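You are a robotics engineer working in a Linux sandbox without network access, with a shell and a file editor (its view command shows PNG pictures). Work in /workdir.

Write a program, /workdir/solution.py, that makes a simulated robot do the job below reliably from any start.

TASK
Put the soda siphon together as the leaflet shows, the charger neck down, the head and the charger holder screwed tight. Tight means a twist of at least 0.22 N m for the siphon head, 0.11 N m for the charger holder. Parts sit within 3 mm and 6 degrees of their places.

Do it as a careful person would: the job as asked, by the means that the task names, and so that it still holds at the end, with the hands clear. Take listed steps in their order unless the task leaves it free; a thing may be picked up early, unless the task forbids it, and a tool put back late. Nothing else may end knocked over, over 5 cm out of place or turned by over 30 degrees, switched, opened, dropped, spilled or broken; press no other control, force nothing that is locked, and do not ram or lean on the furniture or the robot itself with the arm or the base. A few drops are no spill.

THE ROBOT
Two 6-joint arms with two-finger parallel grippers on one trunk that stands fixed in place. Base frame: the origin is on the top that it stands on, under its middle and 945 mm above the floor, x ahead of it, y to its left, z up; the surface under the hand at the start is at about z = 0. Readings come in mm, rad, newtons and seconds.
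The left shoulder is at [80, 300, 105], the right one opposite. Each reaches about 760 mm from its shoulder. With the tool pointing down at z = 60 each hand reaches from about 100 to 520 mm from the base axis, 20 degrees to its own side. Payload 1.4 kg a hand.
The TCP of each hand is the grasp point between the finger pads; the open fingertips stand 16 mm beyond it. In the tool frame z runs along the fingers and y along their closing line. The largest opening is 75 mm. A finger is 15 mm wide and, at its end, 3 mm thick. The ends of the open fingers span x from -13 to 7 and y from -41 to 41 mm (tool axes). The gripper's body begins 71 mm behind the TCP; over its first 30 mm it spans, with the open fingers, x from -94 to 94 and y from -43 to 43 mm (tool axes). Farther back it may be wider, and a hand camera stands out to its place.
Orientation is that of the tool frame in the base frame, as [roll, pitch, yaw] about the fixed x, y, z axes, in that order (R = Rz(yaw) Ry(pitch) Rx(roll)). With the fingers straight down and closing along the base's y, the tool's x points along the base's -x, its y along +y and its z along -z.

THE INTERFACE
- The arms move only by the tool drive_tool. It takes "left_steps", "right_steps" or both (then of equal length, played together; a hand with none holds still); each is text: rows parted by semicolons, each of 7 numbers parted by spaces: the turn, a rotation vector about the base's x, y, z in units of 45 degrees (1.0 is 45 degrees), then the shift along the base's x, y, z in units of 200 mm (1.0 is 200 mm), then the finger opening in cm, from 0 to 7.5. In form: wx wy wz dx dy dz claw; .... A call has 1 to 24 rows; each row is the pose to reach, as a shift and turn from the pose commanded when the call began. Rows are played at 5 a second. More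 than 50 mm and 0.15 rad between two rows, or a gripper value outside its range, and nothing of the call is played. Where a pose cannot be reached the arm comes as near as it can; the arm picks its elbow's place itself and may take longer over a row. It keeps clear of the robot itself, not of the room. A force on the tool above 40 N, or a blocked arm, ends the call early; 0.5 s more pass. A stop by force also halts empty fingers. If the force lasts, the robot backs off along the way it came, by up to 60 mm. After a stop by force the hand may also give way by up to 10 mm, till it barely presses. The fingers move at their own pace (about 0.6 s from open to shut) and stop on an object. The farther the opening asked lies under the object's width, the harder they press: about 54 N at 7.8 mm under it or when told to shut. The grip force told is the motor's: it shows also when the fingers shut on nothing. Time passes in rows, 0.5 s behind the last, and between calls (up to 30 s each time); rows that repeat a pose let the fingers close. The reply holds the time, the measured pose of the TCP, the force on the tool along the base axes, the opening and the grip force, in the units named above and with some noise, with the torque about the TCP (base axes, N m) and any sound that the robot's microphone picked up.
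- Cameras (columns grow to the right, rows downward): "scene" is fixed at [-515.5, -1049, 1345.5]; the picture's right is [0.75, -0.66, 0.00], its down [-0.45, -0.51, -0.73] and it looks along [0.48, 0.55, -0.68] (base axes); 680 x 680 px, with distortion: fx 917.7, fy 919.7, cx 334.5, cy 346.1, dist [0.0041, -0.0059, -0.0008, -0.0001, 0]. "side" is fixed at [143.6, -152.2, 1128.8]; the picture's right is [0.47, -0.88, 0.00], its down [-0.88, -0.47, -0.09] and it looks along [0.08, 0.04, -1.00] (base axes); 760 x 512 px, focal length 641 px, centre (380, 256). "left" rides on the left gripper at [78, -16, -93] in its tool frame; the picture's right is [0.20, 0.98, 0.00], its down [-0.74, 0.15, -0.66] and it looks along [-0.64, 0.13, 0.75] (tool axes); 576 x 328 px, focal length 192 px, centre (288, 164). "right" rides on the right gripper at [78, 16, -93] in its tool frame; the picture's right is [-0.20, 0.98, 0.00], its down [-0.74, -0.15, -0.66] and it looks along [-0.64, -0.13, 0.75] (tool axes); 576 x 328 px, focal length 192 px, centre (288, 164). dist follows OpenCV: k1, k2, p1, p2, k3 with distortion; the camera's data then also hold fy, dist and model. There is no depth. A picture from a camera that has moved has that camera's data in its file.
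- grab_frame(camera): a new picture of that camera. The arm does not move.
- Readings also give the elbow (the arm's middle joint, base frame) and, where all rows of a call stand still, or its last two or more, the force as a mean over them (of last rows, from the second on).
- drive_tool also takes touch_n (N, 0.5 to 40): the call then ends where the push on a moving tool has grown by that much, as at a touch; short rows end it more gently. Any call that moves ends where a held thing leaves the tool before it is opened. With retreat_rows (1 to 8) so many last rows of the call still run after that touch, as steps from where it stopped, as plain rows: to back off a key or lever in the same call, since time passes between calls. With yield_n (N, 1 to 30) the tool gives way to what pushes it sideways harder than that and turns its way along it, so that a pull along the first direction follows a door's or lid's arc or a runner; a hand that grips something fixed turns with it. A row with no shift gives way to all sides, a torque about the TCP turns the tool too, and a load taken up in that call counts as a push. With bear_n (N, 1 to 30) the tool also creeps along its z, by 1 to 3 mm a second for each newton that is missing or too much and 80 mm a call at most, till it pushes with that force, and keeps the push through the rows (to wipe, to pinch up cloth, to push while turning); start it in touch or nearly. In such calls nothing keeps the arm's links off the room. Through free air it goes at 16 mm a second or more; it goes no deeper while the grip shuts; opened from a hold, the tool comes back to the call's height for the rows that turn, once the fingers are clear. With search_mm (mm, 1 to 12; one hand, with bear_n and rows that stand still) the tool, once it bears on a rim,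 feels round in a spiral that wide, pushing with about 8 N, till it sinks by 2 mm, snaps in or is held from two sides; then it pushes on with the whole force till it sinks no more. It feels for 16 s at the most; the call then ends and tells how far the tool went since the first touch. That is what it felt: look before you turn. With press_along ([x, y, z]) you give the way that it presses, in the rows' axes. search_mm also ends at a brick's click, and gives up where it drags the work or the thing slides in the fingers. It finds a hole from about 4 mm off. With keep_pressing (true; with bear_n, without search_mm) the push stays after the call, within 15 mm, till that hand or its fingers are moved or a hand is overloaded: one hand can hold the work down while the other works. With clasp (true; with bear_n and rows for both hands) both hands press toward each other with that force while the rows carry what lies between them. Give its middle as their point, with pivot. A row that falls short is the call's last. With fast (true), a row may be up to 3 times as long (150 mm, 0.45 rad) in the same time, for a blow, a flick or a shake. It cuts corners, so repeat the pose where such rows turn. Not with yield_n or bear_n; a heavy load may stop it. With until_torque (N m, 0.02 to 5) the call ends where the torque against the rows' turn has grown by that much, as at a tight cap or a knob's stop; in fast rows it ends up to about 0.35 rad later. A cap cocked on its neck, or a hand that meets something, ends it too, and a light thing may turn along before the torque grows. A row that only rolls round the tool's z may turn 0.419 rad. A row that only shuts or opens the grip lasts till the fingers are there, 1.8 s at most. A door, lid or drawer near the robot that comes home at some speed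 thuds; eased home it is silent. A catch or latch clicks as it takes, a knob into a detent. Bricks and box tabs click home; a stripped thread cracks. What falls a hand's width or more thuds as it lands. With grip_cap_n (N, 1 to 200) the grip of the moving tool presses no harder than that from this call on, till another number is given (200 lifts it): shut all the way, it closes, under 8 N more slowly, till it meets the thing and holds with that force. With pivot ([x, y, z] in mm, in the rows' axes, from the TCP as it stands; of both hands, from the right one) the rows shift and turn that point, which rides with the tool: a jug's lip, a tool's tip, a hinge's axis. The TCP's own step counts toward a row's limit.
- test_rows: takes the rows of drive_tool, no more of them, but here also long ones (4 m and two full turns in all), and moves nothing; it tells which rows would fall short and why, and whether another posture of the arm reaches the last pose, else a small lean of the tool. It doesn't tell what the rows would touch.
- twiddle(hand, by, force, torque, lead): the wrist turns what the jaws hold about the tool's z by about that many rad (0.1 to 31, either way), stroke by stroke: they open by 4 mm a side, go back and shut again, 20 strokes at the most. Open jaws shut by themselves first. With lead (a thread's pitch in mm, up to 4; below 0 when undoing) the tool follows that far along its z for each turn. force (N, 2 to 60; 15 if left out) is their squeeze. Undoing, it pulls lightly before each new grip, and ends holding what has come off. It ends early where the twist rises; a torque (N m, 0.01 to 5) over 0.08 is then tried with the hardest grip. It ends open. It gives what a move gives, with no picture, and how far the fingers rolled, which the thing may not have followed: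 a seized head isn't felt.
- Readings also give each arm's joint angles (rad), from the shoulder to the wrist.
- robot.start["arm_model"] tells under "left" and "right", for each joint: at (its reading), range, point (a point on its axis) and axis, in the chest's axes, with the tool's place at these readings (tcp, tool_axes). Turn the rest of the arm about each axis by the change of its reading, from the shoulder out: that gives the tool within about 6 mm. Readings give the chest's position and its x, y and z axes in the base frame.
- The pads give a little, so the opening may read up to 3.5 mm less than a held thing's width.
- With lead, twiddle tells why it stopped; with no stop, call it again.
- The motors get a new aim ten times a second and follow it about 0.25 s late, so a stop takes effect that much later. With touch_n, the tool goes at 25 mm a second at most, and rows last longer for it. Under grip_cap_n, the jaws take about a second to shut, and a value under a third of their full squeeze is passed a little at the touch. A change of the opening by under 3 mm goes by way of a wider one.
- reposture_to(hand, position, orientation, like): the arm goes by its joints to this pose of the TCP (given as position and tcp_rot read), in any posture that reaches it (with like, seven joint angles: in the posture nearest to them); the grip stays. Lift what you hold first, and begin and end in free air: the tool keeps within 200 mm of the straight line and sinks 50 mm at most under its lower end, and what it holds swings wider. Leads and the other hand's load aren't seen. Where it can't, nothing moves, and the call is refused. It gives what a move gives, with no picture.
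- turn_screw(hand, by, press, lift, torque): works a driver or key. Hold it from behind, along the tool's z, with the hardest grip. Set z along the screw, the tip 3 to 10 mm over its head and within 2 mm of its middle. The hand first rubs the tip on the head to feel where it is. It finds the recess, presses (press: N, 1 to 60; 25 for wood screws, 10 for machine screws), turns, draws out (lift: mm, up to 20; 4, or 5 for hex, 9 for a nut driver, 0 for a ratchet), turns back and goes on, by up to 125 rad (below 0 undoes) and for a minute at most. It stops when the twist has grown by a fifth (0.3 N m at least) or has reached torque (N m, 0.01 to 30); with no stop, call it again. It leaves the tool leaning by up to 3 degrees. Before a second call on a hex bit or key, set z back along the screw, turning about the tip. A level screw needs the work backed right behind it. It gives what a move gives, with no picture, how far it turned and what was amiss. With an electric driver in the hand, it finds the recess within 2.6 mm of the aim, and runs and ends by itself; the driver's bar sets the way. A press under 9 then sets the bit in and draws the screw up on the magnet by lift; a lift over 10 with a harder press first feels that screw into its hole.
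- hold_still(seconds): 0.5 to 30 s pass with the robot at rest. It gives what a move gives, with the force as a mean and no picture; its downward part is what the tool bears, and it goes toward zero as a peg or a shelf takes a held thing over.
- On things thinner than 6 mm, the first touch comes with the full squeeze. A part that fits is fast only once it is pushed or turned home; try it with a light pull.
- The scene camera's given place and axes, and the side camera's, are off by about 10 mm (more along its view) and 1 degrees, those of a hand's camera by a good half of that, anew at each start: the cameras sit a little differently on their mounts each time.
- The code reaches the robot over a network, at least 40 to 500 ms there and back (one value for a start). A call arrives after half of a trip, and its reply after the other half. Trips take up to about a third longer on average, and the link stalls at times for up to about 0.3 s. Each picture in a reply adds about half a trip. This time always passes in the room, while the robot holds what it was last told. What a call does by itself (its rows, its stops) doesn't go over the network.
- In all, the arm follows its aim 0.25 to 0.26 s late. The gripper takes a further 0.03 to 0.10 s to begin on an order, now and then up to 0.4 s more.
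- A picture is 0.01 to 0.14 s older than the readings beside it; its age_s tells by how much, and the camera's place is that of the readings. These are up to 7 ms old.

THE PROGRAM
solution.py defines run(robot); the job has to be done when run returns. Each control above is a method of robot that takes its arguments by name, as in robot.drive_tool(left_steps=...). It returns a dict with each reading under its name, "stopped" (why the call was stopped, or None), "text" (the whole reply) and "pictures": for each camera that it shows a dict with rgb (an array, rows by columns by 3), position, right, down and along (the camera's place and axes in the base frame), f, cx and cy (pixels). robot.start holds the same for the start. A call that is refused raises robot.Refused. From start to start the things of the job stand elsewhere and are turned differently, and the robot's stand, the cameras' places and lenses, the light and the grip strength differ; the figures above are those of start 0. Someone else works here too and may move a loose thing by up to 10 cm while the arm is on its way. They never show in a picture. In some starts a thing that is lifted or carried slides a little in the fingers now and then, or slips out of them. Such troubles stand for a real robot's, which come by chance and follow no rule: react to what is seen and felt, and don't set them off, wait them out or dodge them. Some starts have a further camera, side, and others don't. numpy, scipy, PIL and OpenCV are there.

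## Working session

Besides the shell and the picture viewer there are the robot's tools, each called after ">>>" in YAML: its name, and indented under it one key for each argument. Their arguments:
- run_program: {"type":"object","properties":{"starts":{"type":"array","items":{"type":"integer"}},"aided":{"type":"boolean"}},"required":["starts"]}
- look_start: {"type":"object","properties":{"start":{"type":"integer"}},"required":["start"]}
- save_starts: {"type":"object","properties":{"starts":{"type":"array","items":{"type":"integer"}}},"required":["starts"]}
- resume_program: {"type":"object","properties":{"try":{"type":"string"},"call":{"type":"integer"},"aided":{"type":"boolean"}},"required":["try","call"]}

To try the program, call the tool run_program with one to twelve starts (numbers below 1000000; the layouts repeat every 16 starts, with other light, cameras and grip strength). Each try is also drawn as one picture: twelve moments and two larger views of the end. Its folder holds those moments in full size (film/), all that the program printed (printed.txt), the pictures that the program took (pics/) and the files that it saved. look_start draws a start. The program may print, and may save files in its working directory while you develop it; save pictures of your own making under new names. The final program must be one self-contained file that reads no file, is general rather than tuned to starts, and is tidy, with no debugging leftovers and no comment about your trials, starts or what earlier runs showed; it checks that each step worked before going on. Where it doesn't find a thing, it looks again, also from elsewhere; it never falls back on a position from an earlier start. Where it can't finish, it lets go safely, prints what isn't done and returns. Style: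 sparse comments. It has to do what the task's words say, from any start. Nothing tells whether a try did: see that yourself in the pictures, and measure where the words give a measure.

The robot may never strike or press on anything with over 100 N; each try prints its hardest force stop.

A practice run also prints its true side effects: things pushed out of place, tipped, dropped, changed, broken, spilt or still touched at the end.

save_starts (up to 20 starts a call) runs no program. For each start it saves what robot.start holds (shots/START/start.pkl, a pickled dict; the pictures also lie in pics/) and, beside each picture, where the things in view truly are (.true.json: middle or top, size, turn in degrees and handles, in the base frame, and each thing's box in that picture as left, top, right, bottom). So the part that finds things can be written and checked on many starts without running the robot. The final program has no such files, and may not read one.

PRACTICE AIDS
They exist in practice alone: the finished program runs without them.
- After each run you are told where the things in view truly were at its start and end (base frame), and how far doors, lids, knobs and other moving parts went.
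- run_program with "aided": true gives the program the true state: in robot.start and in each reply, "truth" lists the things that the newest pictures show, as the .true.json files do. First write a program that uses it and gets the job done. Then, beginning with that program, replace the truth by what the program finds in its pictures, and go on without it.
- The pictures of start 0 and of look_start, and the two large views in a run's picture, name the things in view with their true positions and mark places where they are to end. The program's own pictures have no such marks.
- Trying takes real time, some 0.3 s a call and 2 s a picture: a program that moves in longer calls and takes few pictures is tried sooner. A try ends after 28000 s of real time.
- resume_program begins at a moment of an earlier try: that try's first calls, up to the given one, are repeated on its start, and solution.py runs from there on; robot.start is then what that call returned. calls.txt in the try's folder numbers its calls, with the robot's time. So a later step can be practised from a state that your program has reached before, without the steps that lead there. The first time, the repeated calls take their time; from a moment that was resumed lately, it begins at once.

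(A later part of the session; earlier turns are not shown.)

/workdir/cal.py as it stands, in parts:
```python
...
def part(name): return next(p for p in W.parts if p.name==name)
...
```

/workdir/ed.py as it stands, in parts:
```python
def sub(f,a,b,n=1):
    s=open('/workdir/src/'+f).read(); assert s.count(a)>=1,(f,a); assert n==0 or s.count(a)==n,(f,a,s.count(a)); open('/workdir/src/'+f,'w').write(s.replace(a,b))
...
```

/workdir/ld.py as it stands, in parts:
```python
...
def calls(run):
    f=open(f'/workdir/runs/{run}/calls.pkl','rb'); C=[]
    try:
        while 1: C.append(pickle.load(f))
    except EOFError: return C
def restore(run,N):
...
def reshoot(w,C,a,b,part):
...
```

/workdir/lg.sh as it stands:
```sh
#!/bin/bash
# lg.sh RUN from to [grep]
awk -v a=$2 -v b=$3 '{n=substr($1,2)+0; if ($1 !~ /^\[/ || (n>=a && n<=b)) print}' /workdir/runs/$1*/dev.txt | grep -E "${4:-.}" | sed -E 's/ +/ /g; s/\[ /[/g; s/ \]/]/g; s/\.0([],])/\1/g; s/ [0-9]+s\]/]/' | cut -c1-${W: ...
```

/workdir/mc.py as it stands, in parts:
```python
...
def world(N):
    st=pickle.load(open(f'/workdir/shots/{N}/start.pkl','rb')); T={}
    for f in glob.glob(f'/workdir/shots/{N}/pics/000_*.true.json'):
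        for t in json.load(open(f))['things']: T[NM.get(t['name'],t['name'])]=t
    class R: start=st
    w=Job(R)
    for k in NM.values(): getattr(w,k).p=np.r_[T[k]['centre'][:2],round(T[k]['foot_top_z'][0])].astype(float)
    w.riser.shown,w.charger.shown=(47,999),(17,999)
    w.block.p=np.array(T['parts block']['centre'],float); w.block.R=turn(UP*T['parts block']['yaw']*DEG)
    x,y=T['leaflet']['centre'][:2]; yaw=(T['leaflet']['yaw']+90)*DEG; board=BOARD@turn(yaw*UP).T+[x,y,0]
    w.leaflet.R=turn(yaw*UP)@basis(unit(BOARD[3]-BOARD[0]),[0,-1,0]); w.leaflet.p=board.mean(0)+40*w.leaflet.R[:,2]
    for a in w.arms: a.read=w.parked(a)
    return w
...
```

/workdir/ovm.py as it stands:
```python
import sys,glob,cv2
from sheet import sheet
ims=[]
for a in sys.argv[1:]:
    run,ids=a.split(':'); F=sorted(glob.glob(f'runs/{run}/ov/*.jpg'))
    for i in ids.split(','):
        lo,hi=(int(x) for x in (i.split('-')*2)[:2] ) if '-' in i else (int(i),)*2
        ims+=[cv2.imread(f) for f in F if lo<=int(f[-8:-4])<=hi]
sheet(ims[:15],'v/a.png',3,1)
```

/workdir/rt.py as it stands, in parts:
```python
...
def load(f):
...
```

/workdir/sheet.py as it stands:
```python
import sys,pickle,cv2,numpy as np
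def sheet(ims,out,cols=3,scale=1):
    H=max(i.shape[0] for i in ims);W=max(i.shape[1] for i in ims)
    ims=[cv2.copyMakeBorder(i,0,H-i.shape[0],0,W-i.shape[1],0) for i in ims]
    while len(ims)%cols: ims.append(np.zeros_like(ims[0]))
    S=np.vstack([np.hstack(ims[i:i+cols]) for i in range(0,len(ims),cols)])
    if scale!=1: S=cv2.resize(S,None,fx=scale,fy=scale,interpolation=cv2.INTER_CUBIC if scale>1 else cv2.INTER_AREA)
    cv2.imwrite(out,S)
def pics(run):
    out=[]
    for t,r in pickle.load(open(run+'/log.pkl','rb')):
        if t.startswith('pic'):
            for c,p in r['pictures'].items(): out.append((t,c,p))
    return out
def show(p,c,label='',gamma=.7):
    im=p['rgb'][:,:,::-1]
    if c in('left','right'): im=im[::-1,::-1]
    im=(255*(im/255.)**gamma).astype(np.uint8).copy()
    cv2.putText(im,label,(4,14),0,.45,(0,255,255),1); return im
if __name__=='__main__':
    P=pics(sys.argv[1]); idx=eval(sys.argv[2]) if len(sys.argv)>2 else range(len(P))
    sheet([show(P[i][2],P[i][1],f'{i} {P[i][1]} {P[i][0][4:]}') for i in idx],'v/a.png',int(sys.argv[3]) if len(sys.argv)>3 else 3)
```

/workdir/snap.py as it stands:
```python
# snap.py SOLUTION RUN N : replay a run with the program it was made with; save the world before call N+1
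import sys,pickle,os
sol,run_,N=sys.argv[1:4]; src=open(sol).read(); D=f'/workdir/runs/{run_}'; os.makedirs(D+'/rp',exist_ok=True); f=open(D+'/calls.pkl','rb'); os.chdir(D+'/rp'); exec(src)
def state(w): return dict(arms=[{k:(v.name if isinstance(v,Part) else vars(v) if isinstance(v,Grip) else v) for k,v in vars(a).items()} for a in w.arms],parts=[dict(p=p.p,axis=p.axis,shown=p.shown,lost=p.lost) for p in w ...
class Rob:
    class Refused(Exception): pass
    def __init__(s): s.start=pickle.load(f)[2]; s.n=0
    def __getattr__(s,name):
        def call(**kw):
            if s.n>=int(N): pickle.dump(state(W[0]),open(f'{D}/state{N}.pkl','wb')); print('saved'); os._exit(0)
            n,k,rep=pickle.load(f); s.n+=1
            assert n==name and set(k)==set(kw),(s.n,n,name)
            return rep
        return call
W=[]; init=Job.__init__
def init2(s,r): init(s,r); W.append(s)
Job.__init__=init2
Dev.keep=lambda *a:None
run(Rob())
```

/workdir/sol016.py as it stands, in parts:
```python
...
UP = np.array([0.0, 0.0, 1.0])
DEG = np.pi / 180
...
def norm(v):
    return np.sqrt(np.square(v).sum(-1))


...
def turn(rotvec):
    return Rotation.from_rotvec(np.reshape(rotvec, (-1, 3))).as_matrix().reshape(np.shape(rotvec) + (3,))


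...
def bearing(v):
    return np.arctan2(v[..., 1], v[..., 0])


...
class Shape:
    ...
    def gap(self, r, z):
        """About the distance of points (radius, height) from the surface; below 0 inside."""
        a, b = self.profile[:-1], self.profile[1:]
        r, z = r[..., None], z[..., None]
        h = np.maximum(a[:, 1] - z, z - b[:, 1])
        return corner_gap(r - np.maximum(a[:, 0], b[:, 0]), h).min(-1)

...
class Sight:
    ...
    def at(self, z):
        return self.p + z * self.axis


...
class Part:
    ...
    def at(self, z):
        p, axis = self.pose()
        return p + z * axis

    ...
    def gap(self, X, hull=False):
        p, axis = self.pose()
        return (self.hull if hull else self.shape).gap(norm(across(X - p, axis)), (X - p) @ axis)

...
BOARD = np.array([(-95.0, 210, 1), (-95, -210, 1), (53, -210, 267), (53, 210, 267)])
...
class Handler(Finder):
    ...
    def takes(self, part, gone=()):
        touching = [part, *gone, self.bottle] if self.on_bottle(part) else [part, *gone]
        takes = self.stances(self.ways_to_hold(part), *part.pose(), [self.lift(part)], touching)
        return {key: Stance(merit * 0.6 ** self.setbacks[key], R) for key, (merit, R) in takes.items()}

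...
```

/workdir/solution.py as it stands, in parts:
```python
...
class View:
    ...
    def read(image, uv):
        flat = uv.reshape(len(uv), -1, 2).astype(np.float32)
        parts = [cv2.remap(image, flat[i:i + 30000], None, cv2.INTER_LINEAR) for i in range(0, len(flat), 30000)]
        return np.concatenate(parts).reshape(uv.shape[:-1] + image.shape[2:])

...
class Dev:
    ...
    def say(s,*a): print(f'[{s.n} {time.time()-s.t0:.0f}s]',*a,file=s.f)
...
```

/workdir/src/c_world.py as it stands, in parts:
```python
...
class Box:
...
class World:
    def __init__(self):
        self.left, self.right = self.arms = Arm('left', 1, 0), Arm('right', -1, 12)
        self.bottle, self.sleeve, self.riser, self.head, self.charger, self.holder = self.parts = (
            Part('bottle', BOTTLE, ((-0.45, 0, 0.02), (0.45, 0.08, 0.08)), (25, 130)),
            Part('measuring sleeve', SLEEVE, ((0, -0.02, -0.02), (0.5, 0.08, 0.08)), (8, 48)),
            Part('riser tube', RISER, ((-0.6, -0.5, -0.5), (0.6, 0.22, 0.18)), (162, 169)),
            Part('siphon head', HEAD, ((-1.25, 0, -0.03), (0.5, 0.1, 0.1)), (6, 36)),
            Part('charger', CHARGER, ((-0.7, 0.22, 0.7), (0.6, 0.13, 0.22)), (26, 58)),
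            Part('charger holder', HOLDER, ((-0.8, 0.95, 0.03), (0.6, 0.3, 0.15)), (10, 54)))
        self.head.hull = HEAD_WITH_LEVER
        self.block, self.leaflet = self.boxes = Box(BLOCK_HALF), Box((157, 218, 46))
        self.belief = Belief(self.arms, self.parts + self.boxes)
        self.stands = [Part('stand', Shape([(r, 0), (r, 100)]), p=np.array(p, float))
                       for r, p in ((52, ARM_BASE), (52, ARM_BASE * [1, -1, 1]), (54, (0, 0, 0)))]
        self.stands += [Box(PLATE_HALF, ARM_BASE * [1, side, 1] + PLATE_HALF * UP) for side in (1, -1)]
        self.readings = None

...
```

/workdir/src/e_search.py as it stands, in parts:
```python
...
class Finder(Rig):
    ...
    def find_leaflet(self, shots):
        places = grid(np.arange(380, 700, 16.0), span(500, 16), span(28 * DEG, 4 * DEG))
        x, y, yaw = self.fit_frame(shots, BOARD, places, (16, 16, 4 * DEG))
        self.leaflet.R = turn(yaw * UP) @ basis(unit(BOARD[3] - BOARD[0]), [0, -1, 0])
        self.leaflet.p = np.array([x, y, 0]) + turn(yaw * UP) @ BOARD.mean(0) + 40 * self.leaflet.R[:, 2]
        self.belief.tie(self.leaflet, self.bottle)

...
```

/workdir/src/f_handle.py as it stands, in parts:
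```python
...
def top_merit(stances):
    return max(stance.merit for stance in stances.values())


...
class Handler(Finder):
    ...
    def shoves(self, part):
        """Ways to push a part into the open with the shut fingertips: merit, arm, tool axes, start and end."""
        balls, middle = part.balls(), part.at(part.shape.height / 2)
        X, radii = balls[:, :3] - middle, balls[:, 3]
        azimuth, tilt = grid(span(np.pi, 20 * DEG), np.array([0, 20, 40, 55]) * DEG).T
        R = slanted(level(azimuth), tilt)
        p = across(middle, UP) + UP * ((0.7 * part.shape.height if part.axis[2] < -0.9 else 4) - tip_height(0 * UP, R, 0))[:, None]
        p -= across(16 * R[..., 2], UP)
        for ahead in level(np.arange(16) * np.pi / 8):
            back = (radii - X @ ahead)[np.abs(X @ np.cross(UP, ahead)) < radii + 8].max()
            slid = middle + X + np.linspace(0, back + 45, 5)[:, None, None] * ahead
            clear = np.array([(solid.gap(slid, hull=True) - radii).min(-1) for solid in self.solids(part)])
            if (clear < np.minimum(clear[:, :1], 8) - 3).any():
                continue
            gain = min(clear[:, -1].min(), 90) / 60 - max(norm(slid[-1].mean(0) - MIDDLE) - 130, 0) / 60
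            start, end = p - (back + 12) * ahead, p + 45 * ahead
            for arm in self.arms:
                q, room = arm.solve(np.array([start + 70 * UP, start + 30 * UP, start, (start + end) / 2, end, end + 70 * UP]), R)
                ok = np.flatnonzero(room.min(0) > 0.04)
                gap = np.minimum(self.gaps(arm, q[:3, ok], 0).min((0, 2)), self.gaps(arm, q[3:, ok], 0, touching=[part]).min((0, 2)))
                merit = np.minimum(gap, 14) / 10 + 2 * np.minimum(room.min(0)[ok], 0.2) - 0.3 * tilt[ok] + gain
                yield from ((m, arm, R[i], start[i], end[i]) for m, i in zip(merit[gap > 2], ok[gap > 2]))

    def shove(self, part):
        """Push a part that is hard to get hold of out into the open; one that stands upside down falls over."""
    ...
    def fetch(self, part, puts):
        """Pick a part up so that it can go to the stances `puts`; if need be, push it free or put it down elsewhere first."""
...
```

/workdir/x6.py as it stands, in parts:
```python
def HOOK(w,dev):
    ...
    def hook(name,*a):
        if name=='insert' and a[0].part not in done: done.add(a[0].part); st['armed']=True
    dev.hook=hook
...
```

```bash
cd /workdir; export OMP_NUM_THREADS=1; ls runs/016_start192/*.pkl runs/016_start206/*.pkl; python3 - <<'E'
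from ld import *
w=restore('016_start192',274); C=calls('016_start192'); reshoot(w,C,274,289,w.head)
print({k:round(v.merit,2) for k,v in w.takes(w.head).items() if v.merit>0})
S=sorted(w.shoves(w.head),key=lambda s:-s[0]); print(len(S),[(round(s[0],2),s[1].name,s[3],s[4]) for s in S[:3]])
w=restore('016_start206',302); C=calls('016_start206'); reshoot(w,C,302,339,w.head)
E
```

```text
runs/016_start192/calls.pkl
runs/016_start192/route301.pkl
runs/016_start192/state274.pkl
runs/016_start206/calls.pkl
runs/016_start206/route342.pkl
runs/016_start206/route345.pkl
runs/016_start206/route348.pkl
runs/016_start206/route351.pkl
runs/016_start206/route354.pkl
runs/016_start206/route357.pkl
runs/016_start206/state302.pkl
276 [('0.46', array([319.7, -24.7,  63.5]), array([-0., -0., -1.])), ('0.36', array([335.2, -34.7,  26.6]), array([-0.9,  0.5, -0.1])), ('0.50', array([320.8, -26.1,  63.5]), array([-0., -0., -1.]))]
278 [('0.37', array([647.9, -21. ,  26.6]), array([ 0.4, -0.9, -0.1])), ('0.34', array([308.8,  -7.4,  26.6]), array([-0.1, -1. , -0.1])), ('0.31', array([306.9, -46.4,  26.6]), array([-0.1, -1. , -0.1]))]
281 [('0.64', array([320.4, -17.5,  63.5]), array([-0., -0., -1.])), ('0.45', array([317.7, -17.3,  26.6]), array([ 1. , -0.2, -0.1])), ('0.45', array([314.6, -20.1,  63.5]), array([-0., -0., -1.])), ('0.34', array([353. , -37.5,  26.6]), array([-0.9,  0.5, -0.1]))]
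  FOUND [321.5 -21.1  31.6] [-0. -0. -1.]
283 [('0.53', array([314.7, -18.8,  63.5]), array([-0., -0., -1.])), ('0.33', array([669. , -95.4,  26.6]), array([ 0.1, -1. , -0.1])), ('0.31', array([287.2, -24. ,  26.6]), array([ 0.4, -0.9, -0.1]))]
  FOUND [321.6 -21.2  31.6] [-0. -0. -1.]
286 []
  FOUND [322.  -21.4  31.6] [-0. -0. -1.]
288 [('0.39', array([665.5,  32.2,  26.6]), array([ 0.1, -1. , -0.1])), ('0.35', array([659.3,  37.2,  26.6]), array([ 0.4, -0.9, -0.1]))]
  FOUND [321.8 -21.2  31.6] [-0. -0. -1.]
{}
3 [(np.float64(1.41), 'left', array([266.7, -61.9,  62.5]), array([345.7,  17.2,  62.5])), (np.float64(1.19), 'left', array([269.4, -59.6,  62.5]), array([348.5,  19.5,  62.5])), (np.float64(0.79), 'left', array([260.8, -37.1,  62.5]), array([365.2,   6.1,  62.5]))]
305 []
307 [('0.39', array([ 373.9, -467.5,   26.6]), array([ 0.7, -0.7, -0.1])), ('0.35', array([ 321.9, -388.7,   26.6]), array([ 0.9, -0.5, -0.1])), ('0.34', array([ 382.1, -461.8,   26.6]), array([ 0.4, -0.9, -0.1]))]
310 [('0.32', array([ 212.7, -363.4,   26.6]), array([ 1. , -0.2, -0.1])), ('0.34', array([ 249.5, -350.1,   26.6]), array([-0.9, -0.5, -0.1])), ('0.36', array([ 257.2, -352.2,   26.6]), array([-0.7, -0.7, -0.1]))]
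312 [('0.30', array([ 247.9, -357.4,   26.6]), array([-0.6, -0.8, -0.1]))]
315 []
317 []
319 []
321 []
323 []
325 []
328 [('0.42', array([ 450.1, -599.4,   26.6]), array([-0.1, -1. , -0.1])), ('0.62', array([ 427.2, -629.4,   26.6]), array([ 1. ,  0. , -0.1])), ('0.60', array([ 430.5, -621.5,   26.6]), array([ 1. , -0.2, -0.1]))]
  FOUND [ 464.2 -639.6   21.6] [ 1.  -0.  -0.1]
330 []
  FOUND [ 464.3 -639.5   21.8] [ 1.  -0.  -0.1]
332 []
  FOUND [ 464.4 -639.8   21.9] [ 1.  -0.  -0.1]
334 []
  FOUND [ 464.6 -640.2   21.9] [ 1.  -0.  -0.1]
336 []
  FOUND [ 464.7 -640.4   21.9] [ 1.  -0.  -0.1]
338 []
  FOUND [ 464.9 -640.7   22. ] [ 1.  -0.  -0.1]
```

```bash
cd /workdir; export OMP_NUM_THREADS=1; cat > tr.py <<'E'
# tr.py RUN [name] : when did things truly move?
import sys,pickle,numpy as np
f=open(f'/workdir/runs/{sys.argv[1]}/calls.pkl','rb'); last={}; i=0
try:
    while 1:
        n,k,rep=pickle.load(f)
        for t in rep.get('truth',[]):
            if len(sys.argv)>2 and sys.argv[2] not in t['name']: continue
            c=np.array(t['centre'],float); o=last.get(t['name'])
            if o is not None and np.linalg.norm(c-o[0])>2.5: print(t['name'],o[1],'->',i,o[0],'->',c,t.get('tilt'),t.get('yaw'))
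            last[t['name']]=c,i
        i+=1
except EOFError: pass
E
python3 tr.py 016_start199 holder; python3 tr.py 016_start202 leaflet; for r in runs/016_* runs/015_*; do python3 tr.py ${r#runs/} block | sed "s/^/${r#runs/} /"; python3 tr.py ${r#runs/} leaflet | sed "s/^/${r#runs/} /"; done
```

```text
charger holder 305 -> 306 [ 309. -218.   33.] -> [ 242. -199.   17.] 90 -64.0
charger holder 306 -> 307 [ 242. -199.   17.] -> [ 94. 102.  17.] 90 -64.0
charger holder 307 -> 308 [ 94. 102.  17.] -> [ 42. 209.  17.] 90 -64.0
charger holder 308 -> 309 [ 42. 209.  17.] -> [-23. 342.  17.] 90 116.0
charger holder 309 -> 310 [-23. 342.  17.] -> [-49. 397.  17.] 90 -64.0
leaflet 188 -> 189 [ 440. -178.  133.] -> [ 453. -179.  133.] 0 -96.0
016_start202 leaflet 188 -> 189 [ 440. -178.  133.] -> [ 453. -179.  133.] 0 -96.0
```

```bash
cd /workdir; ./lg.sh 016_start202 178 200 | cut -c1-170; python3 ovm.py 016_start202:182-197
```

```text
[178] drive r 12 d [69. -303.4 162.] w64 P [271. -334.4 298.1] F [1.2 0.3 -1.4] Tz -0.08 0.02 g 74.9 0.0 
[178] see r riser True q0.58 n112 sh [8. 11.6 -17.5] rot [-1.3 -2.4 -1.6] est [257.9 22.6 7.] [48.8 -29.5]
[178] see r riser True q0.89 n130 sh [-5.1 -0.6 1.8] rot [-0.2 0.1 2.8] est [257.2 23.1 6.7] [49.5 -28.3]
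[178] << find ()
[178] FOUND riser tube [257.2 23.1 6.7] [0.9 -0.5 0.1] true [242, 18, 9] 86 scatter 99 bottle 44
[178] >> seated sleeve 130.30 t=342
[179] drive l 10 d [-33.2 -180.6 -121.2] w61 P [237.8 143.2 171.] F [1.5 -0.5 1.8] Tz 0.01 -0.05 g 74.6 0.0 
[180] see l bottle True q0.76 n216 sh [0.2 -0.9 1.6] rot [-1.1 -0.3 0.] est [275.3 63.2 90.] [0.2 -0.2] true [261, 61, 90] 0
[180] see l sleeve True q0.59 n61 sh [0.8 -1. -0.4] rot [0.3 -0.1 -0.] est [275.6 63. 159.5] [0.1 -0.5] true [261, 61, 160] 0
[180] SEAT measuring sleeve dz -0.3 top off [0.2 -0.1] lean [-0.1 -0.2]
[180] << seated True
[181] drive l 11 d [34.7 180.2 122.5] w61 P [273.2 324.6 291.1] F [-0.1 -0.3 -1.7] Tz 0.03 -0.01 g 74.6 0.1 
[181] << detour (0.51,(0.56,left,165/104),([265.2 180. 3.5],[1. 0. 0.1]))
[181] >> pick left tube 164/90 az-30 t=352
[181] >> approach left tube 164/90 az-30 t=352
[182] drive l 14 d [35.7 -331.6 -208.2] w49 P [308.5 -7.3 84.9] F [-0.8 0. 0.5] Tz -0.01 -0.08 g 56.6 0.0 
[183] see l riser True q0.81 n114 sh [1.9 1. 2.] rot [1.1 2.7 3.6] est [258.2 20.9 7.7] [51. -25.6] true [242, 18, 9] 86
[184] drive l 6 d [5.6 0.6 -43.6] w4 P [313.9 -8.2 45.2] F [1.7 -1.9 3.3] Tz -0.05 -0.02 g 56.2 0.0 
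[185] drive l 1 d [0.4 0.3 -3.6] w0 P [313.9 -8.4 44.7] F [-1.2 -1.2 4.6] Tz 0.02 -0.05 g 56.2 0.1 
[186] drive l 1 d [0.2 0.5 -3.] w0 P [314. -8.4 44.2] F [-1.9 -1.8 6.1] Tz -0.04 -0.06 g 56.2 0.1 
[187] drive l 1 d [0.2 0.6 -3.] w0 P [314.3 -8.9 43.8] F [-1.7 -2.2 4.6] Tz -0.01 0.0 g 56.2 0.1 
[188] see l riser True q0.80 n155 sh [1.6 1.5 2.9] rot [0.5 1.1 0.6] est [259.8 21.7 8.] [51.2 -25.3] true [242, 18, 9] 86
[189] drive l 4 d [3.2 2.1 -23.3] w1 P [318.3 -4.7 18.] F [-2.9 1.8 5.7] Tz 0.06 -0.02 g 56.2 0.0 
[190] drive l 1 d [-0. -1.1 0.6] w0 P [318.3 -4.8 18.3] F [0.8 0.3 4.9] Tz 0.04 -0.02 g 56.5 0.1 
[191] drive l 1 d [-0.2 -0.9 0.4] w0 P [317.9 -5.1 18.3] F [0.4 0.4 3.9] Tz 0.02 -0.01 g 56.5 0.0 
[192] drive l 1 d [0.3 -0.7 0.4] w0 P [318. -5.2 18.3] F [-2. 1.4 3.4] Tz 0.06 -0.02 g 56.5 0.1 
[193] see l riser True q0.74 n192 sh [-2.8 -1.1 2.6] rot [0. -0. -0.3] est [259.2 20.8 8.] [51.1 -25.5] true [242, 18, 9] 86
[194] drive l 1 d [-0.7 -2.3 0.4] w1 P [317.2 -6.3 18.4] F [-0.9 1.3 4.1] Tz 0.07 0.02 g 56.5 0.1 
[195] drive l 1 d [-0. -1.5 0.5] w0 P [317.1 -6.5 18.6] F [-1.3 2.9 2.5] Tz 0.01 -0.04 g 56.5 0.1 
[196] drive l 1 d [-0.2 -1.2 0.2] w0 P [317.1 -6.6 18.4] F [-0.2 -0.6 5.3] Tz 0.0 -0.05 g 56.5 0.1 
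[197] drive l 1 d [0.1 -1.3 0.6] w0 P [317.1 -6.7 18.6] F [0.2 2.8 2.9] Tz 0.0 -0.05 g 56.3 0.0 
[198] see l riser True q0.71 n191 sh [-2.3 -0.3 2.9] rot [-0.1 -0.1 -0.] est [258.8 20.5 8.] [51. -25.6] true [242, 18, 9] 86
[199] drive l 1 d [-0. 0.7 -2.1] w0 P [317.2 -6.7 18.6] F [1.6 1.2 3.9] Tz 0.01 -0.02 g 56.3 0.0 
[200] drive l 1 d [-0. 0. -2.] w0 P [317.1 -6.7 18.4] F [1.8 0.6 6.2] Tz 0.06 -0.01 g 56.3 0.0 
```

View /workdir/v/a.png

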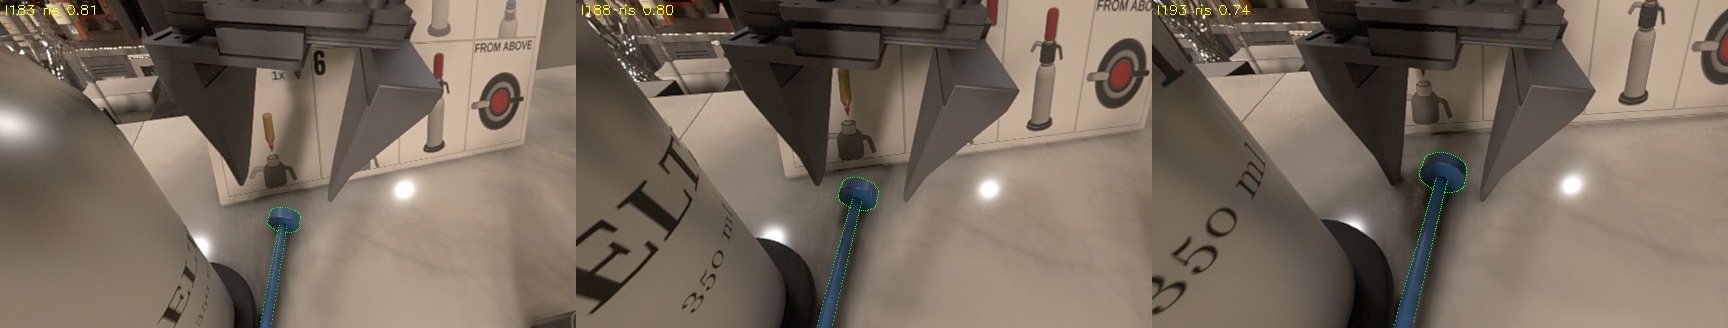

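```bash
cd /workdir; export OMP_NUM_THREADS=1; for s in 193 199 202 204 205 207; do n=$(grep -m1 "DROP measuring" runs/016_start$s/dev.txt | sed -E 's/^\[([0-9]+).*/\1/'); echo "016_start$s $n"; done | xargs -P2 -L1 python3 snap.py sol016.py; python3 - <<'E'
from ld import *
for f in sorted(glob.glob('runs/016_*/state*.pkl')):
    run,N=f.split('/')[1],int(f.split('state')[1][:-4]); w=restore(run,N); T={}
    F=open(f'runs/{run}/calls.pkl','rb')
    for i in range(N):
        for t in pickle.load(F)[2].get('truth',[]): T[t['name']]=t
    t=T['leaflet']; yaw=(t['yaw']+90)*DEG; board=BOARD@turn(yaw*UP).T+[*t['centre'][:2],0]
    off=w.bottle.at(90)-T['siphon bottle']['centre']
    print(run,'bottle off',off[:2],'face depth at corners (6 = exact)',-(w.leaflet.gap(board*.9+.1*board.mean(0)+off*[1,1,0])),(board+off*[1,1,0]-w.leaflet.p)@w.leaflet.R[:,2]+46,'side',((board.mean(0)+off-w.leaflet.p)@w.leaflet.R)[:2],'block',(w.block.p-T['parts block']['centre']-off)[:2],'%.0f'%((bearing(w.block.R[:,0])/DEG-T['parts block']['yaw']+90)%180-90))
E
```

```text
016_start192 bottle off [-10.3  -0.9] face depth at corners (6 = exact) [ 1.1 12.6 12.6  1. ] [ 0.5 13.3 13.2  0.4] side [ 0.5 -4.8] block [3.6 6.4] 0
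016_start193 bottle off [12.4 -3.6] face depth at corners (6 = exact) [ 1.  18.3 13.3  0.9] [ 0.1 19.3 19.1 -0.1] side [ 2.  -1.7] block [2.2 6.5] -2
016_start199 bottle off [0.7 3.3] face depth at corners (6 = exact) [ 5.3 16.9 14.   5.3] [ 4.7 17.5 17.4  4.6] side [3.1 3.6] block [-3.1  3.9] -2
016_start202 bottle off [13.5  5. ] face depth at corners (6 = exact) [3.6 3.6 3.6 3.6] [3.6 3.6 3.6 3.6] side [-1.2  0.5] block [0.3 2.9] 1
016_start204 bottle off [1.4 3.6] face depth at corners (6 = exact) [6.4 6.4 6.4 6.4] [6.4 6.4 6.4 6.4] side [ 0.3 -2.7] block [-0.2 -1.6] 1
016_start205 bottle off [-3.7  4.7] face depth at corners (6 = exact) [-0.7 -6.4 -6.5 -0.7] [-0.4 -6.8 -6.8 -0.4] side [-5.3 -3.6] block [-8.   0.2] 1
016_start206 bottle off [-4.4  0.5] face depth at corners (6 = exact) [7.4 7.4 7.4 7.4] [7.4 7.4 7.4 7.4] side [0.9 1.4] block [-1.4  6. ] 2
016_start207 bottle off [0.2 4.7] face depth at corners (6 = exact) [-3.   2.8  2.8 -3. ] [-3.3  3.1  3.1 -3.3] side [-3.4 -2.2] block [-1.4  1.7] 2
```

```bash
cd /workdir; python3 - <<'E'
exec(open('ed.py').read())
sub('c_world.py','Box((157, 218, 46))','Box((157, 218, 49))')
sub('e_search.py','+ 40 * self.leaflet.R[:, 2]','+ 37 * self.leaflet.R[:, 2]')
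sub('f_handle.py','0.7 * part.shape.height','0.75 * part.shape.height')
s=open('x6.py').read()
s=s.replace("done.add(a[0].part); st['armed']=True","done.add(a[0].part); st['armed']=rng.random()<(.6 if a[0].part is w.head else .4)")
s+='''    fetch=w.fetch; forced=set()
    def fetch2(part,puts):
        if part is not w.bottle and part.axis[2]<.5 and part not in forced:
            forced.add(part)
            if rng.random()<.7: dev.say('FORCED',part.name,'takes %.2f'%top_merit(w.takes(part))); w.shove(part)
        return fetch(part,puts)
    w.fetch=fetch2
'''
open('x8.py','w').write(s)
E
sed -i 's/+40\*w.leaflet/+37*w.leaflet/' mc.py; ./mk.sh x8.py; python3 -c "import ast;ast.parse(open('solution.py').read())"; python3 -m pyflakes <(cat src/[a-z]_*.py) 2>&1 | head
```

```text
python3.13: No module named pyflakes
```

>>> run_program:
  starts: [208,210,211,212,213,214,216,217]
  aided: true

```text
start 208: the program ran to its end; ended at 1660 s after 874 calls; force stops 0; side effects: none; picture: runs/018_start208/film.png
truly, at the start (base frame, mm): siphon bottle middle [287.0, -187.0, 90.0], turned 32.0 degrees; measuring sleeve middle [199.0, 26.0, 31.0], turned -115.0 degrees; riser tube middle [249.0, 29.0, 91.0], turned -118.0 degrees; gas charger middle [226.0, -15.0, 68.0], turned -118.0 degrees; siphon head middle [394.0, 27.0, 32.0], turned 107.0 degrees; charger holder middle [141.0, -56.0, 33.0], turned 86.0 degrees; leaflet middle [558.0, -302.0, 133.0], turned -91.0 degrees; parts block middle [249.0, 29.0, 26.0], turned -118.0 degrees; napkin caddy middle [725.0, 315.0, -59.0], turned -90.0 degrees; short straw middle [706.0, 475.0, -52.0], turned -75.0 degrees; short straw middle [708.0, 483.0, -53.0], turned -73.0 degrees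; short straw middle [713.0, 491.0, -51.0], turned -62.0 degrees; short straw middle [724.0, 476.0, -51.0], turned -82.0 degrees; short straw middle [710.0, 500.0, -51.0], turned -52.0 degrees
truly, at the end (base frame, mm): siphon bottle middle [366.0, 35.0, 90.0], turned 49.0 degrees; measuring sleeve middle [365.0, 35.0, 159.0], turned -78.0 degrees; riser tube middle [365.0, 34.0, 114.0], turned -126.0 degrees; gas charger middle [366.0, 35.0, 249.0], turned -127.0 degrees; siphon head middle [362.0, 36.0, 203.0], turned -10.0 degrees; charger holder middle [366.0, 35.0, 257.0], turned 139.0 degrees; leaflet middle [558.0, -302.0, 133.0], turned -91.0 degrees; parts block middle [249.0, 29.0, 26.0], turned -118.0 degrees
Working on the measuring sleeve: the measuring sleeve slipped out of the left hand.
Working on the measuring sleeve: the measuring sleeve slipped out of the left hand.
Working on the measuring sleeve: the left hand does not get round the measuring sleeve.
Working on the measuring sleeve: the measuring sleeve slipped out of the right hand.
The measuring sleeve is in place.
The riser tube is in place.
Working on the siphon head: the siphon head slipped out of the left hand.
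Working on the siphon head: the right arm does not get through.
Working on the siphon head: the right arm does not get through.
Working on the siphon head: a move of the right arm was refused: row 18 steps farther than a row can; nothing moved.
The siphon head is in place.
The charger is in place.
The charger holder is in place.

start 210: the program ran to its end; ended at 848 s after 485 calls; force stops 0; side effects: none; picture: runs/018_start210/film.png
truly, at the start (base frame, mm): siphon bottle middle [238.0, -36.0, 90.0], turned -53.0 degrees; measuring sleeve middle [291.0, 232.0, 30.0], turned 17.0 degrees; riser tube middle [209.0, 149.0, 91.0], turned -77.0 degrees; gas charger middle [221.0, 101.0, 68.0], turned -77.0 degrees; siphon head middle [376.0, -100.0, 32.0], turned 8.0 degrees; charger holder middle [299.0, -319.0, 33.0], turned 35.0 degrees; leaflet middle [550.0, -340.0, 133.0], turned -89.0 degrees; parts block middle [209.0, 149.0, 26.0], turned -77.0 degrees; napkin caddy middle [725.0, 315.0, -59.0], turned -90.0 degrees; short straw middle [713.0, 491.0, -51.0], turned -62.0 degrees; short straw middle [724.0, 476.0, -51.0], turned -82.0 degrees; short straw middle [710.0, 500.0, -51.0], turned -52.0 degrees; short straw middle [732.0, 476.0, -50.0], turned -51.0 degrees; short straw middle [726.0, 519.0, -53.0], turned -68.0 degrees
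truly, at the end (base frame, mm): siphon bottle middle [238.0, -39.0, 90.0], turned -56.0 degrees; measuring sleeve middle [238.0, -39.0, 159.0], turned 4.0 degrees; riser tube middle [239.0, -40.0, 114.0], turned -109.0 degrees; gas charger middle [238.0, -39.0, 249.0], turned -92.0 degrees; siphon head middle [235.0, -40.0, 203.0], turned 9.0 degrees; charger holder middle [238.0, -39.0, 257.0], turned 137.0 degrees; parts block middle [209.0, 149.0, 26.0], turned -77.0 degrees; leaflet middle [550.0, -340.0, 133.0], turned -89.0 degrees
The measuring sleeve is in place.
The riser tube is in place.
Working on the siphon head: the siphon head is not where it was.
The siphon head is in place.
The charger is in place.
The charger holder is in place.

start 211: the program ran to its end; ended at 1304 s after 673 calls; force stops 0; side effects: none; picture: runs/018_start211/film.png
truly, at the start (base frame, mm): siphon bottle middle [293.0, -20.0, 90.0], turned -53.0 degrees; measuring sleeve middle [106.0, -37.0, 30.0], turned -32.0 degrees; riser tube middle [259.0, 168.0, 91.0], turned -70.0 degrees; gas charger middle [276.0, 121.0, 68.0], turned -70.0 degrees; siphon head middle [256.0, -189.0, 32.0], turned 67.0 degrees; charger holder middle [256.0, -316.0, 33.0], turned 59.0 degrees; leaflet middle [479.0, -330.0, 133.0], turned -84.0 degrees; parts block middle [259.0, 168.0, 26.0], turned -70.0 degrees; napkin caddy middle [675.0, 315.0, -59.0], turned -90.0 degrees; glass jar middle [813.0, 293.0, 10.0], turned -70.0 degrees
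truly, at the end (base frame, mm): siphon bottle middle [295.0, -20.0, 90.0], turned -53.0 degrees; measuring sleeve middle [295.0, -20.0, 159.0], turned -113.0 degrees; riser tube middle [295.0, -20.0, 114.0], turned -93.0 degrees; gas charger middle [295.0, -20.0, 249.0], turned 69.0 degrees; siphon head middle [292.0, -18.0, 203.0], turned -25.0 degrees; charger holder middle [295.0, -20.0, 257.0], turned 153.0 degrees; leaflet middle [479.0, -330.0, 133.0], turned -84.0 degrees; parts block middle [259.0, 168.0, 26.0], turned -70.0 degrees
Working on the measuring sleeve: the measuring sleeve slipped out of the right hand.
The measuring sleeve is in place.
The riser tube is in place.
Working on the siphon head: the siphon head slipped out of the right hand.
The siphon head is in place.
Working on the charger: the charger slipped out of the left hand.
Working on the charger: the charger slipped out of the right hand.
Working on the charger: the charger is not where it was.
The charger is in place.
The charger holder is in place.

start 212: the program ran to its end; ended at 897 s after 458 calls; force stops 0; side effects: none; picture: runs/018_start212/film.png
truly, at the start (base frame, mm): siphon bottle middle [244.0, -1.0, 90.0], turned -156.0 degrees; measuring sleeve middle [313.0, 121.0, 30.0], turned 167.0 degrees; riser tube middle [422.0, 216.0, 91.0], turned -86.0 degrees; gas charger middle [424.0, 168.0, 68.0], turned -86.0 degrees; siphon head middle [361.0, -64.0, 32.0], turned -113.0 degrees; charger holder middle [270.0, -137.0, 33.0], turned 24.0 degrees; parts block middle [420.0, 218.0, 26.0], turned -86.0 degrees; leaflet middle [530.0, -171.0, 133.0], turned -88.0 degrees; round tray middle [270.0, -650.0, 12.0], turned -90.0 degrees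; napkin caddy middle [725.0, 415.0, -59.0], turned -90.0 degrees; short straw middle [706.0, 575.0, -52.0], turned -75.0 degrees
truly, at the end (base frame, mm): siphon bottle middle [243.0, 1.0, 90.0], turned -164.0 degrees; measuring sleeve middle [244.0, 1.0, 159.0], turned 130.0 degrees; riser tube middle [244.0, 2.0, 114.0], turned -144.0 degrees; gas charger middle [243.0, 1.0, 249.0], turned -120.0 degrees; siphon head middle [244.0, 4.0, 203.0], turned -105.0 degrees; charger holder middle [243.0, 1.0, 257.0], turned 81.0 degrees; parts block middle [420.0, 218.0, 26.0], turned -86.0 degrees; leaflet middle [530.0, -171.0, 133.0], turned -88.0 degrees; round tray middle [270.0, -650.0, 12.0], turned -90.0 degrees
The measuring sleeve is in place.
The riser tube is in place.
Working on the siphon head: the siphon head is not where it was.
The siphon head is in place.
The charger is in place.
The charger holder is in place.

start 213: the program ran to its end; ended at 804 s after 413 calls; force stops 0; side effects: none; picture: runs/018_start213/film.png
truly, at the start (base frame, mm): siphon bottle middle [164.0, -60.0, 90.0], turned 83.0 degrees; measuring sleeve middle [92.0, 107.0, 30.0], turned 114.0 degrees; riser tube middle [327.0, 188.0, 91.0], turned -59.0 degrees; gas charger middle [353.0, 146.0, 68.0], turned -59.0 degrees; siphon head middle [65.0, -164.0, 32.0], turned 27.0 degrees; charger holder middle [215.0, -265.0, 33.0], turned 168.0 degrees; leaflet middle [446.0, -255.0, 133.0], turned -77.0 degrees; parts block middle [327.0, 188.0, 26.0], turned -59.0 degrees; napkin caddy middle [675.0, 315.0, -59.0], turned -90.0 degrees; glass jar middle [813.0, 293.0, 10.0], turned -70.0 degrees
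truly, at the end (base frame, mm): siphon bottle middle [263.0, 30.0, 90.0], turned 106.0 degrees; measuring sleeve middle [262.0, 31.0, 159.0], turned 106.0 degrees; riser tube middle [262.0, 31.0, 114.0], turned -136.0 degrees; gas charger middle [99.0, 349.0, 9.0], turned 127.0 degrees; siphon head middle [261.0, 27.0, 203.0], turned 68.0 degrees; charger holder middle [215.0, -265.0, 33.0], turned 168.0 degrees; leaflet middle [446.0, -255.0, 133.0], turned -77.0 degrees; parts block middle [327.0, 188.0, 26.0], turned -59.0 degrees
The measuring sleeve is in place.
Working on the riser tube: the riser tube slipped out of the left hand.
The riser tube is in place.
The siphon head is in place.
Working on the charger: the charger slipped out of the left hand.
Working on the charger: neither hand can take the charger to its place.
Working on the charger: neither hand can take the charger to its place.
Working on the charger: neither hand can take the charger to its place.
Working on the charger: neither hand can take the charger to its place.
Working on the charger: neither hand can take the charger to its place.
Working on the charger: neither hand can take the charger to its place.
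Not done: charger, charger holder.

start 214: the program ran to its end; ended at 1031 s after 544 calls; force stops 0; side effects: none; picture: runs/018_start214/film.png
truly, at the start (base frame, mm): siphon bottle middle [302.0, -42.0, 90.0], turned -67.0 degrees; measuring sleeve middle [180.0, -35.0, 30.0], turned 97.0 degrees; riser tube middle [171.0, 149.0, 91.0], turned -80.0 degrees; gas charger middle [179.0, 100.0, 68.0], turned -80.0 degrees; siphon head middle [127.0, -171.0, 32.0], turned -93.0 degrees; charger holder middle [266.0, -225.0, 33.0], turned 151.0 degrees; leaflet middle [479.0, -286.0, 133.0], turned -87.0 degrees; parts block middle [171.0, 149.0, 26.0], turned -80.0 degrees; napkin caddy middle [675.0, 365.0, -59.0], turned -90.0 degrees; round tray middle [220.0, -700.0, 12.0], turned -90.0 degrees; glass jar middle [813.0, 343.0, 10.0], turned -70.0 degrees
truly, at the end (base frame, mm): siphon bottle middle [303.0, -42.0, 90.0], turned -68.0 degrees; measuring sleeve middle [303.0, -42.0, 159.0], turned 103.0 degrees; riser tube middle [303.0, -42.0, 114.0], turned -112.0 degrees; gas charger middle [303.0, -42.0, 249.0], turned -112.0 degrees; siphon head middle [302.0, -39.0, 203.0], turned -66.0 degrees; charger holder middle [303.0, -42.0, 257.0], turned 173.0 degrees; leaflet middle [479.0, -286.0, 133.0], turned -87.0 degrees; parts block middle [171.0, 149.0, 26.0], turned -80.0 degrees
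The measuring sleeve is in place.
The riser tube is in place.
Working on the siphon head: the siphon head slipped out of the left hand.
The siphon head is in place.
The charger is in place.
Working on the charger holder: the charger holder is not where it was.
The charger holder is in place.

start 216: the program ran to its end; ended at 1169 s after 608 calls; force stops 0; side effects: none; picture: runs/018_start216/film.png
truly, at the start (base frame, mm): siphon bottle middle [284.0, -38.0, 90.0], turned -19.0 degrees; measuring sleeve middle [236.0, 350.0, 30.0], turned 17.0 degrees; riser tube middle [224.0, 220.0, 91.0], turned -63.0 degrees; gas charger middle [255.0, 181.0, 68.0], turned -52.0 degrees; siphon head middle [255.0, -250.0, 32.0], turned -77.0 degrees; charger holder middle [349.0, -160.0, 33.0], turned 104.0 degrees; leaflet middle [543.0, -256.0, 133.0], turned -89.0 degrees; parts block middle [224.0, 220.0, 26.0], turned -52.0 degrees; napkin caddy middle [725.0, 365.0, -59.0], turned -90.0 degrees; short straw middle [706.0, 525.0, -52.0], turned -75.0 degrees; short straw middle [708.0, 533.0, -53.0], turned -73.0 degrees; short straw middle [724.0, 526.0, -51.0], turned -82.0 degrees; short straw middle [713.0, 541.0, -51.0], turned -62.0 degrees; round tray middle [270.0, -700.0, 12.0], turned -90.0 degrees
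truly, at the end (base frame, mm): siphon bottle middle [288.0, -33.0, 90.0], turned -31.0 degrees; measuring sleeve middle [288.0, -32.0, 159.0], turned -101.0 degrees; riser tube middle [288.0, -31.0, 114.0], turned 89.0 degrees; gas charger middle [288.0, -33.0, 249.0], turned -98.0 degrees; siphon head middle [290.0, -35.0, 203.0], turned 121.0 degrees; charger holder middle [288.0, -33.0, 257.0], turned 138.0 degrees; parts block middle [224.0, 220.0, 26.0], turned -52.0 degrees; leaflet middle [544.0, -257.0, 133.0], turned -88.0 degrees
Working on the measuring sleeve: the measuring sleeve slipped out of the left hand.
The measuring sleeve is in place.
Working on the riser tube: the riser tube slipped out of the right hand.
The riser tube is in place.
Working on the siphon head: the siphon head slipped out of the right hand.
The siphon head is in place.
The charger is in place.
Working on the charger holder: a move of the left arm was refused: row 17 steps farther than a row can; nothing moved.
The charger holder is in place.

start 217: the program ran to its end; ended at 367 s after 179 calls; force stops 0; side effects: none; picture: runs/018_start217/film.png
truly, at the start (base frame, mm): siphon bottle middle [317.0, 21.0, 90.0], turned 40.0 degrees; measuring sleeve middle [143.0, 109.0, 30.0], turned -176.0 degrees; riser tube middle [339.0, 183.0, 91.0], turned -119.0 degrees; gas charger middle [314.0, 140.0, 68.0], turned -119.0 degrees; siphon head middle [132.0, -58.0, 32.0], turned 104.0 degrees; charger holder middle [349.0, -144.0, 33.0], turned 3.0 degrees; parts block middle [339.0, 183.0, 26.0], turned -119.0 degrees; leaflet middle [541.0, -218.0, 133.0], turned -89.0 degrees; round tray middle [270.0, -650.0, 12.0], turned -90.0 degrees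; napkin caddy middle [725.0, 415.0, -59.0], turned -90.0 degrees
truly, at the end (base frame, mm): siphon bottle middle [317.0, 21.0, 90.0], turned 40.0 degrees; measuring sleeve middle [317.0, 21.0, 160.0], turned 180.0 degrees; riser tube middle [318.0, 22.0, 114.0], turned -142.0 degrees; gas charger middle [314.0, 140.0, 68.0], turned -119.0 degrees; siphon head middle [342.0, -103.0, 22.0], turned -37.0 degrees; charger holder middle [256.0, -246.0, 17.0], turned 29.0 degrees; parts block middle [339.0, 183.0, 26.0], turned -119.0 degrees; leaflet middle [541.0, -218.0, 133.0], turned -89.0 degrees; round tray middle [270.0, -650.0, 12.0], turned -90.0 degrees
The measuring sleeve is in place.
The riser tube is in place.
Working on the siphon head: the siphon head slipped out of the left hand.
Working on the siphon head: neither hand can take the siphon head to its place.
Working on the siphon head: neither hand can take the siphon head to its place.
Working on the siphon head: neither hand can take the siphon head to its place.
Working on the siphon head: neither hand can take the siphon head to its place.
Working on the siphon head: neither hand can take the siphon head to its place.
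Working on the siphon head: neither hand can take the siphon head to its place.
Not done: siphon head, charger, charger holder.
```

```bash
cd /workdir && ls && wc -l src/*.py && cp solution.py sol018.py && ls runs | tail -20
```

```text
ba.pkl
c1.py
c2.py
c3.py
c4.py
c5.py
c6.py
cal.py
dev.py
e1.py
e2.py
e3.py
ed.py
fake.py
fing.pkl
gt.py
kin.py
ld.py
lead.py
lg.sh
lib0.py
mc.py
mc2.py
mc3.py
mk.sh
mock.py
ovm.py
ovs.py
p1.py
pics
pv.py
rp.py
rp2.py
rt.py
runs
s1.py
s2.py
s3.py
s4.py
s5.py
s6.py
s7.py
sheet.py
shots
show.py
snap.py
sol016.py
solution.py
src
src_016
start0
sv.py
t1.py
t10.py
t11.py
t2.py
t3.py
t4.py
t5.py
t6.py
t7.py
t8.py
t9.py
tr.py
tw.py
u1.py
u2.py
u3.py
v
vis0.py
wrap.py
x0.py
x1.py
x2.py
x3.py
x4.py
x5.py
x6.py
x7.py
x7n.py
x8.py
  204 src/a_geom.py
  374 src/b_vision.py
  293 src/c_world.py
  250 src/d_motion.py
  186 src/e_search.py
  337 src/f_handle.py
  397 src/g_job.py
 2041 total
016_start205
016_start206
016_start207
017_start192
018_start208
018_start210
018_start211
018_start212
018_start213
018_start214
018_start216
018_start217
m0_1
m10_1
m12_1
m13_1
m14_1
m1_1
m5_1
m9_1
```

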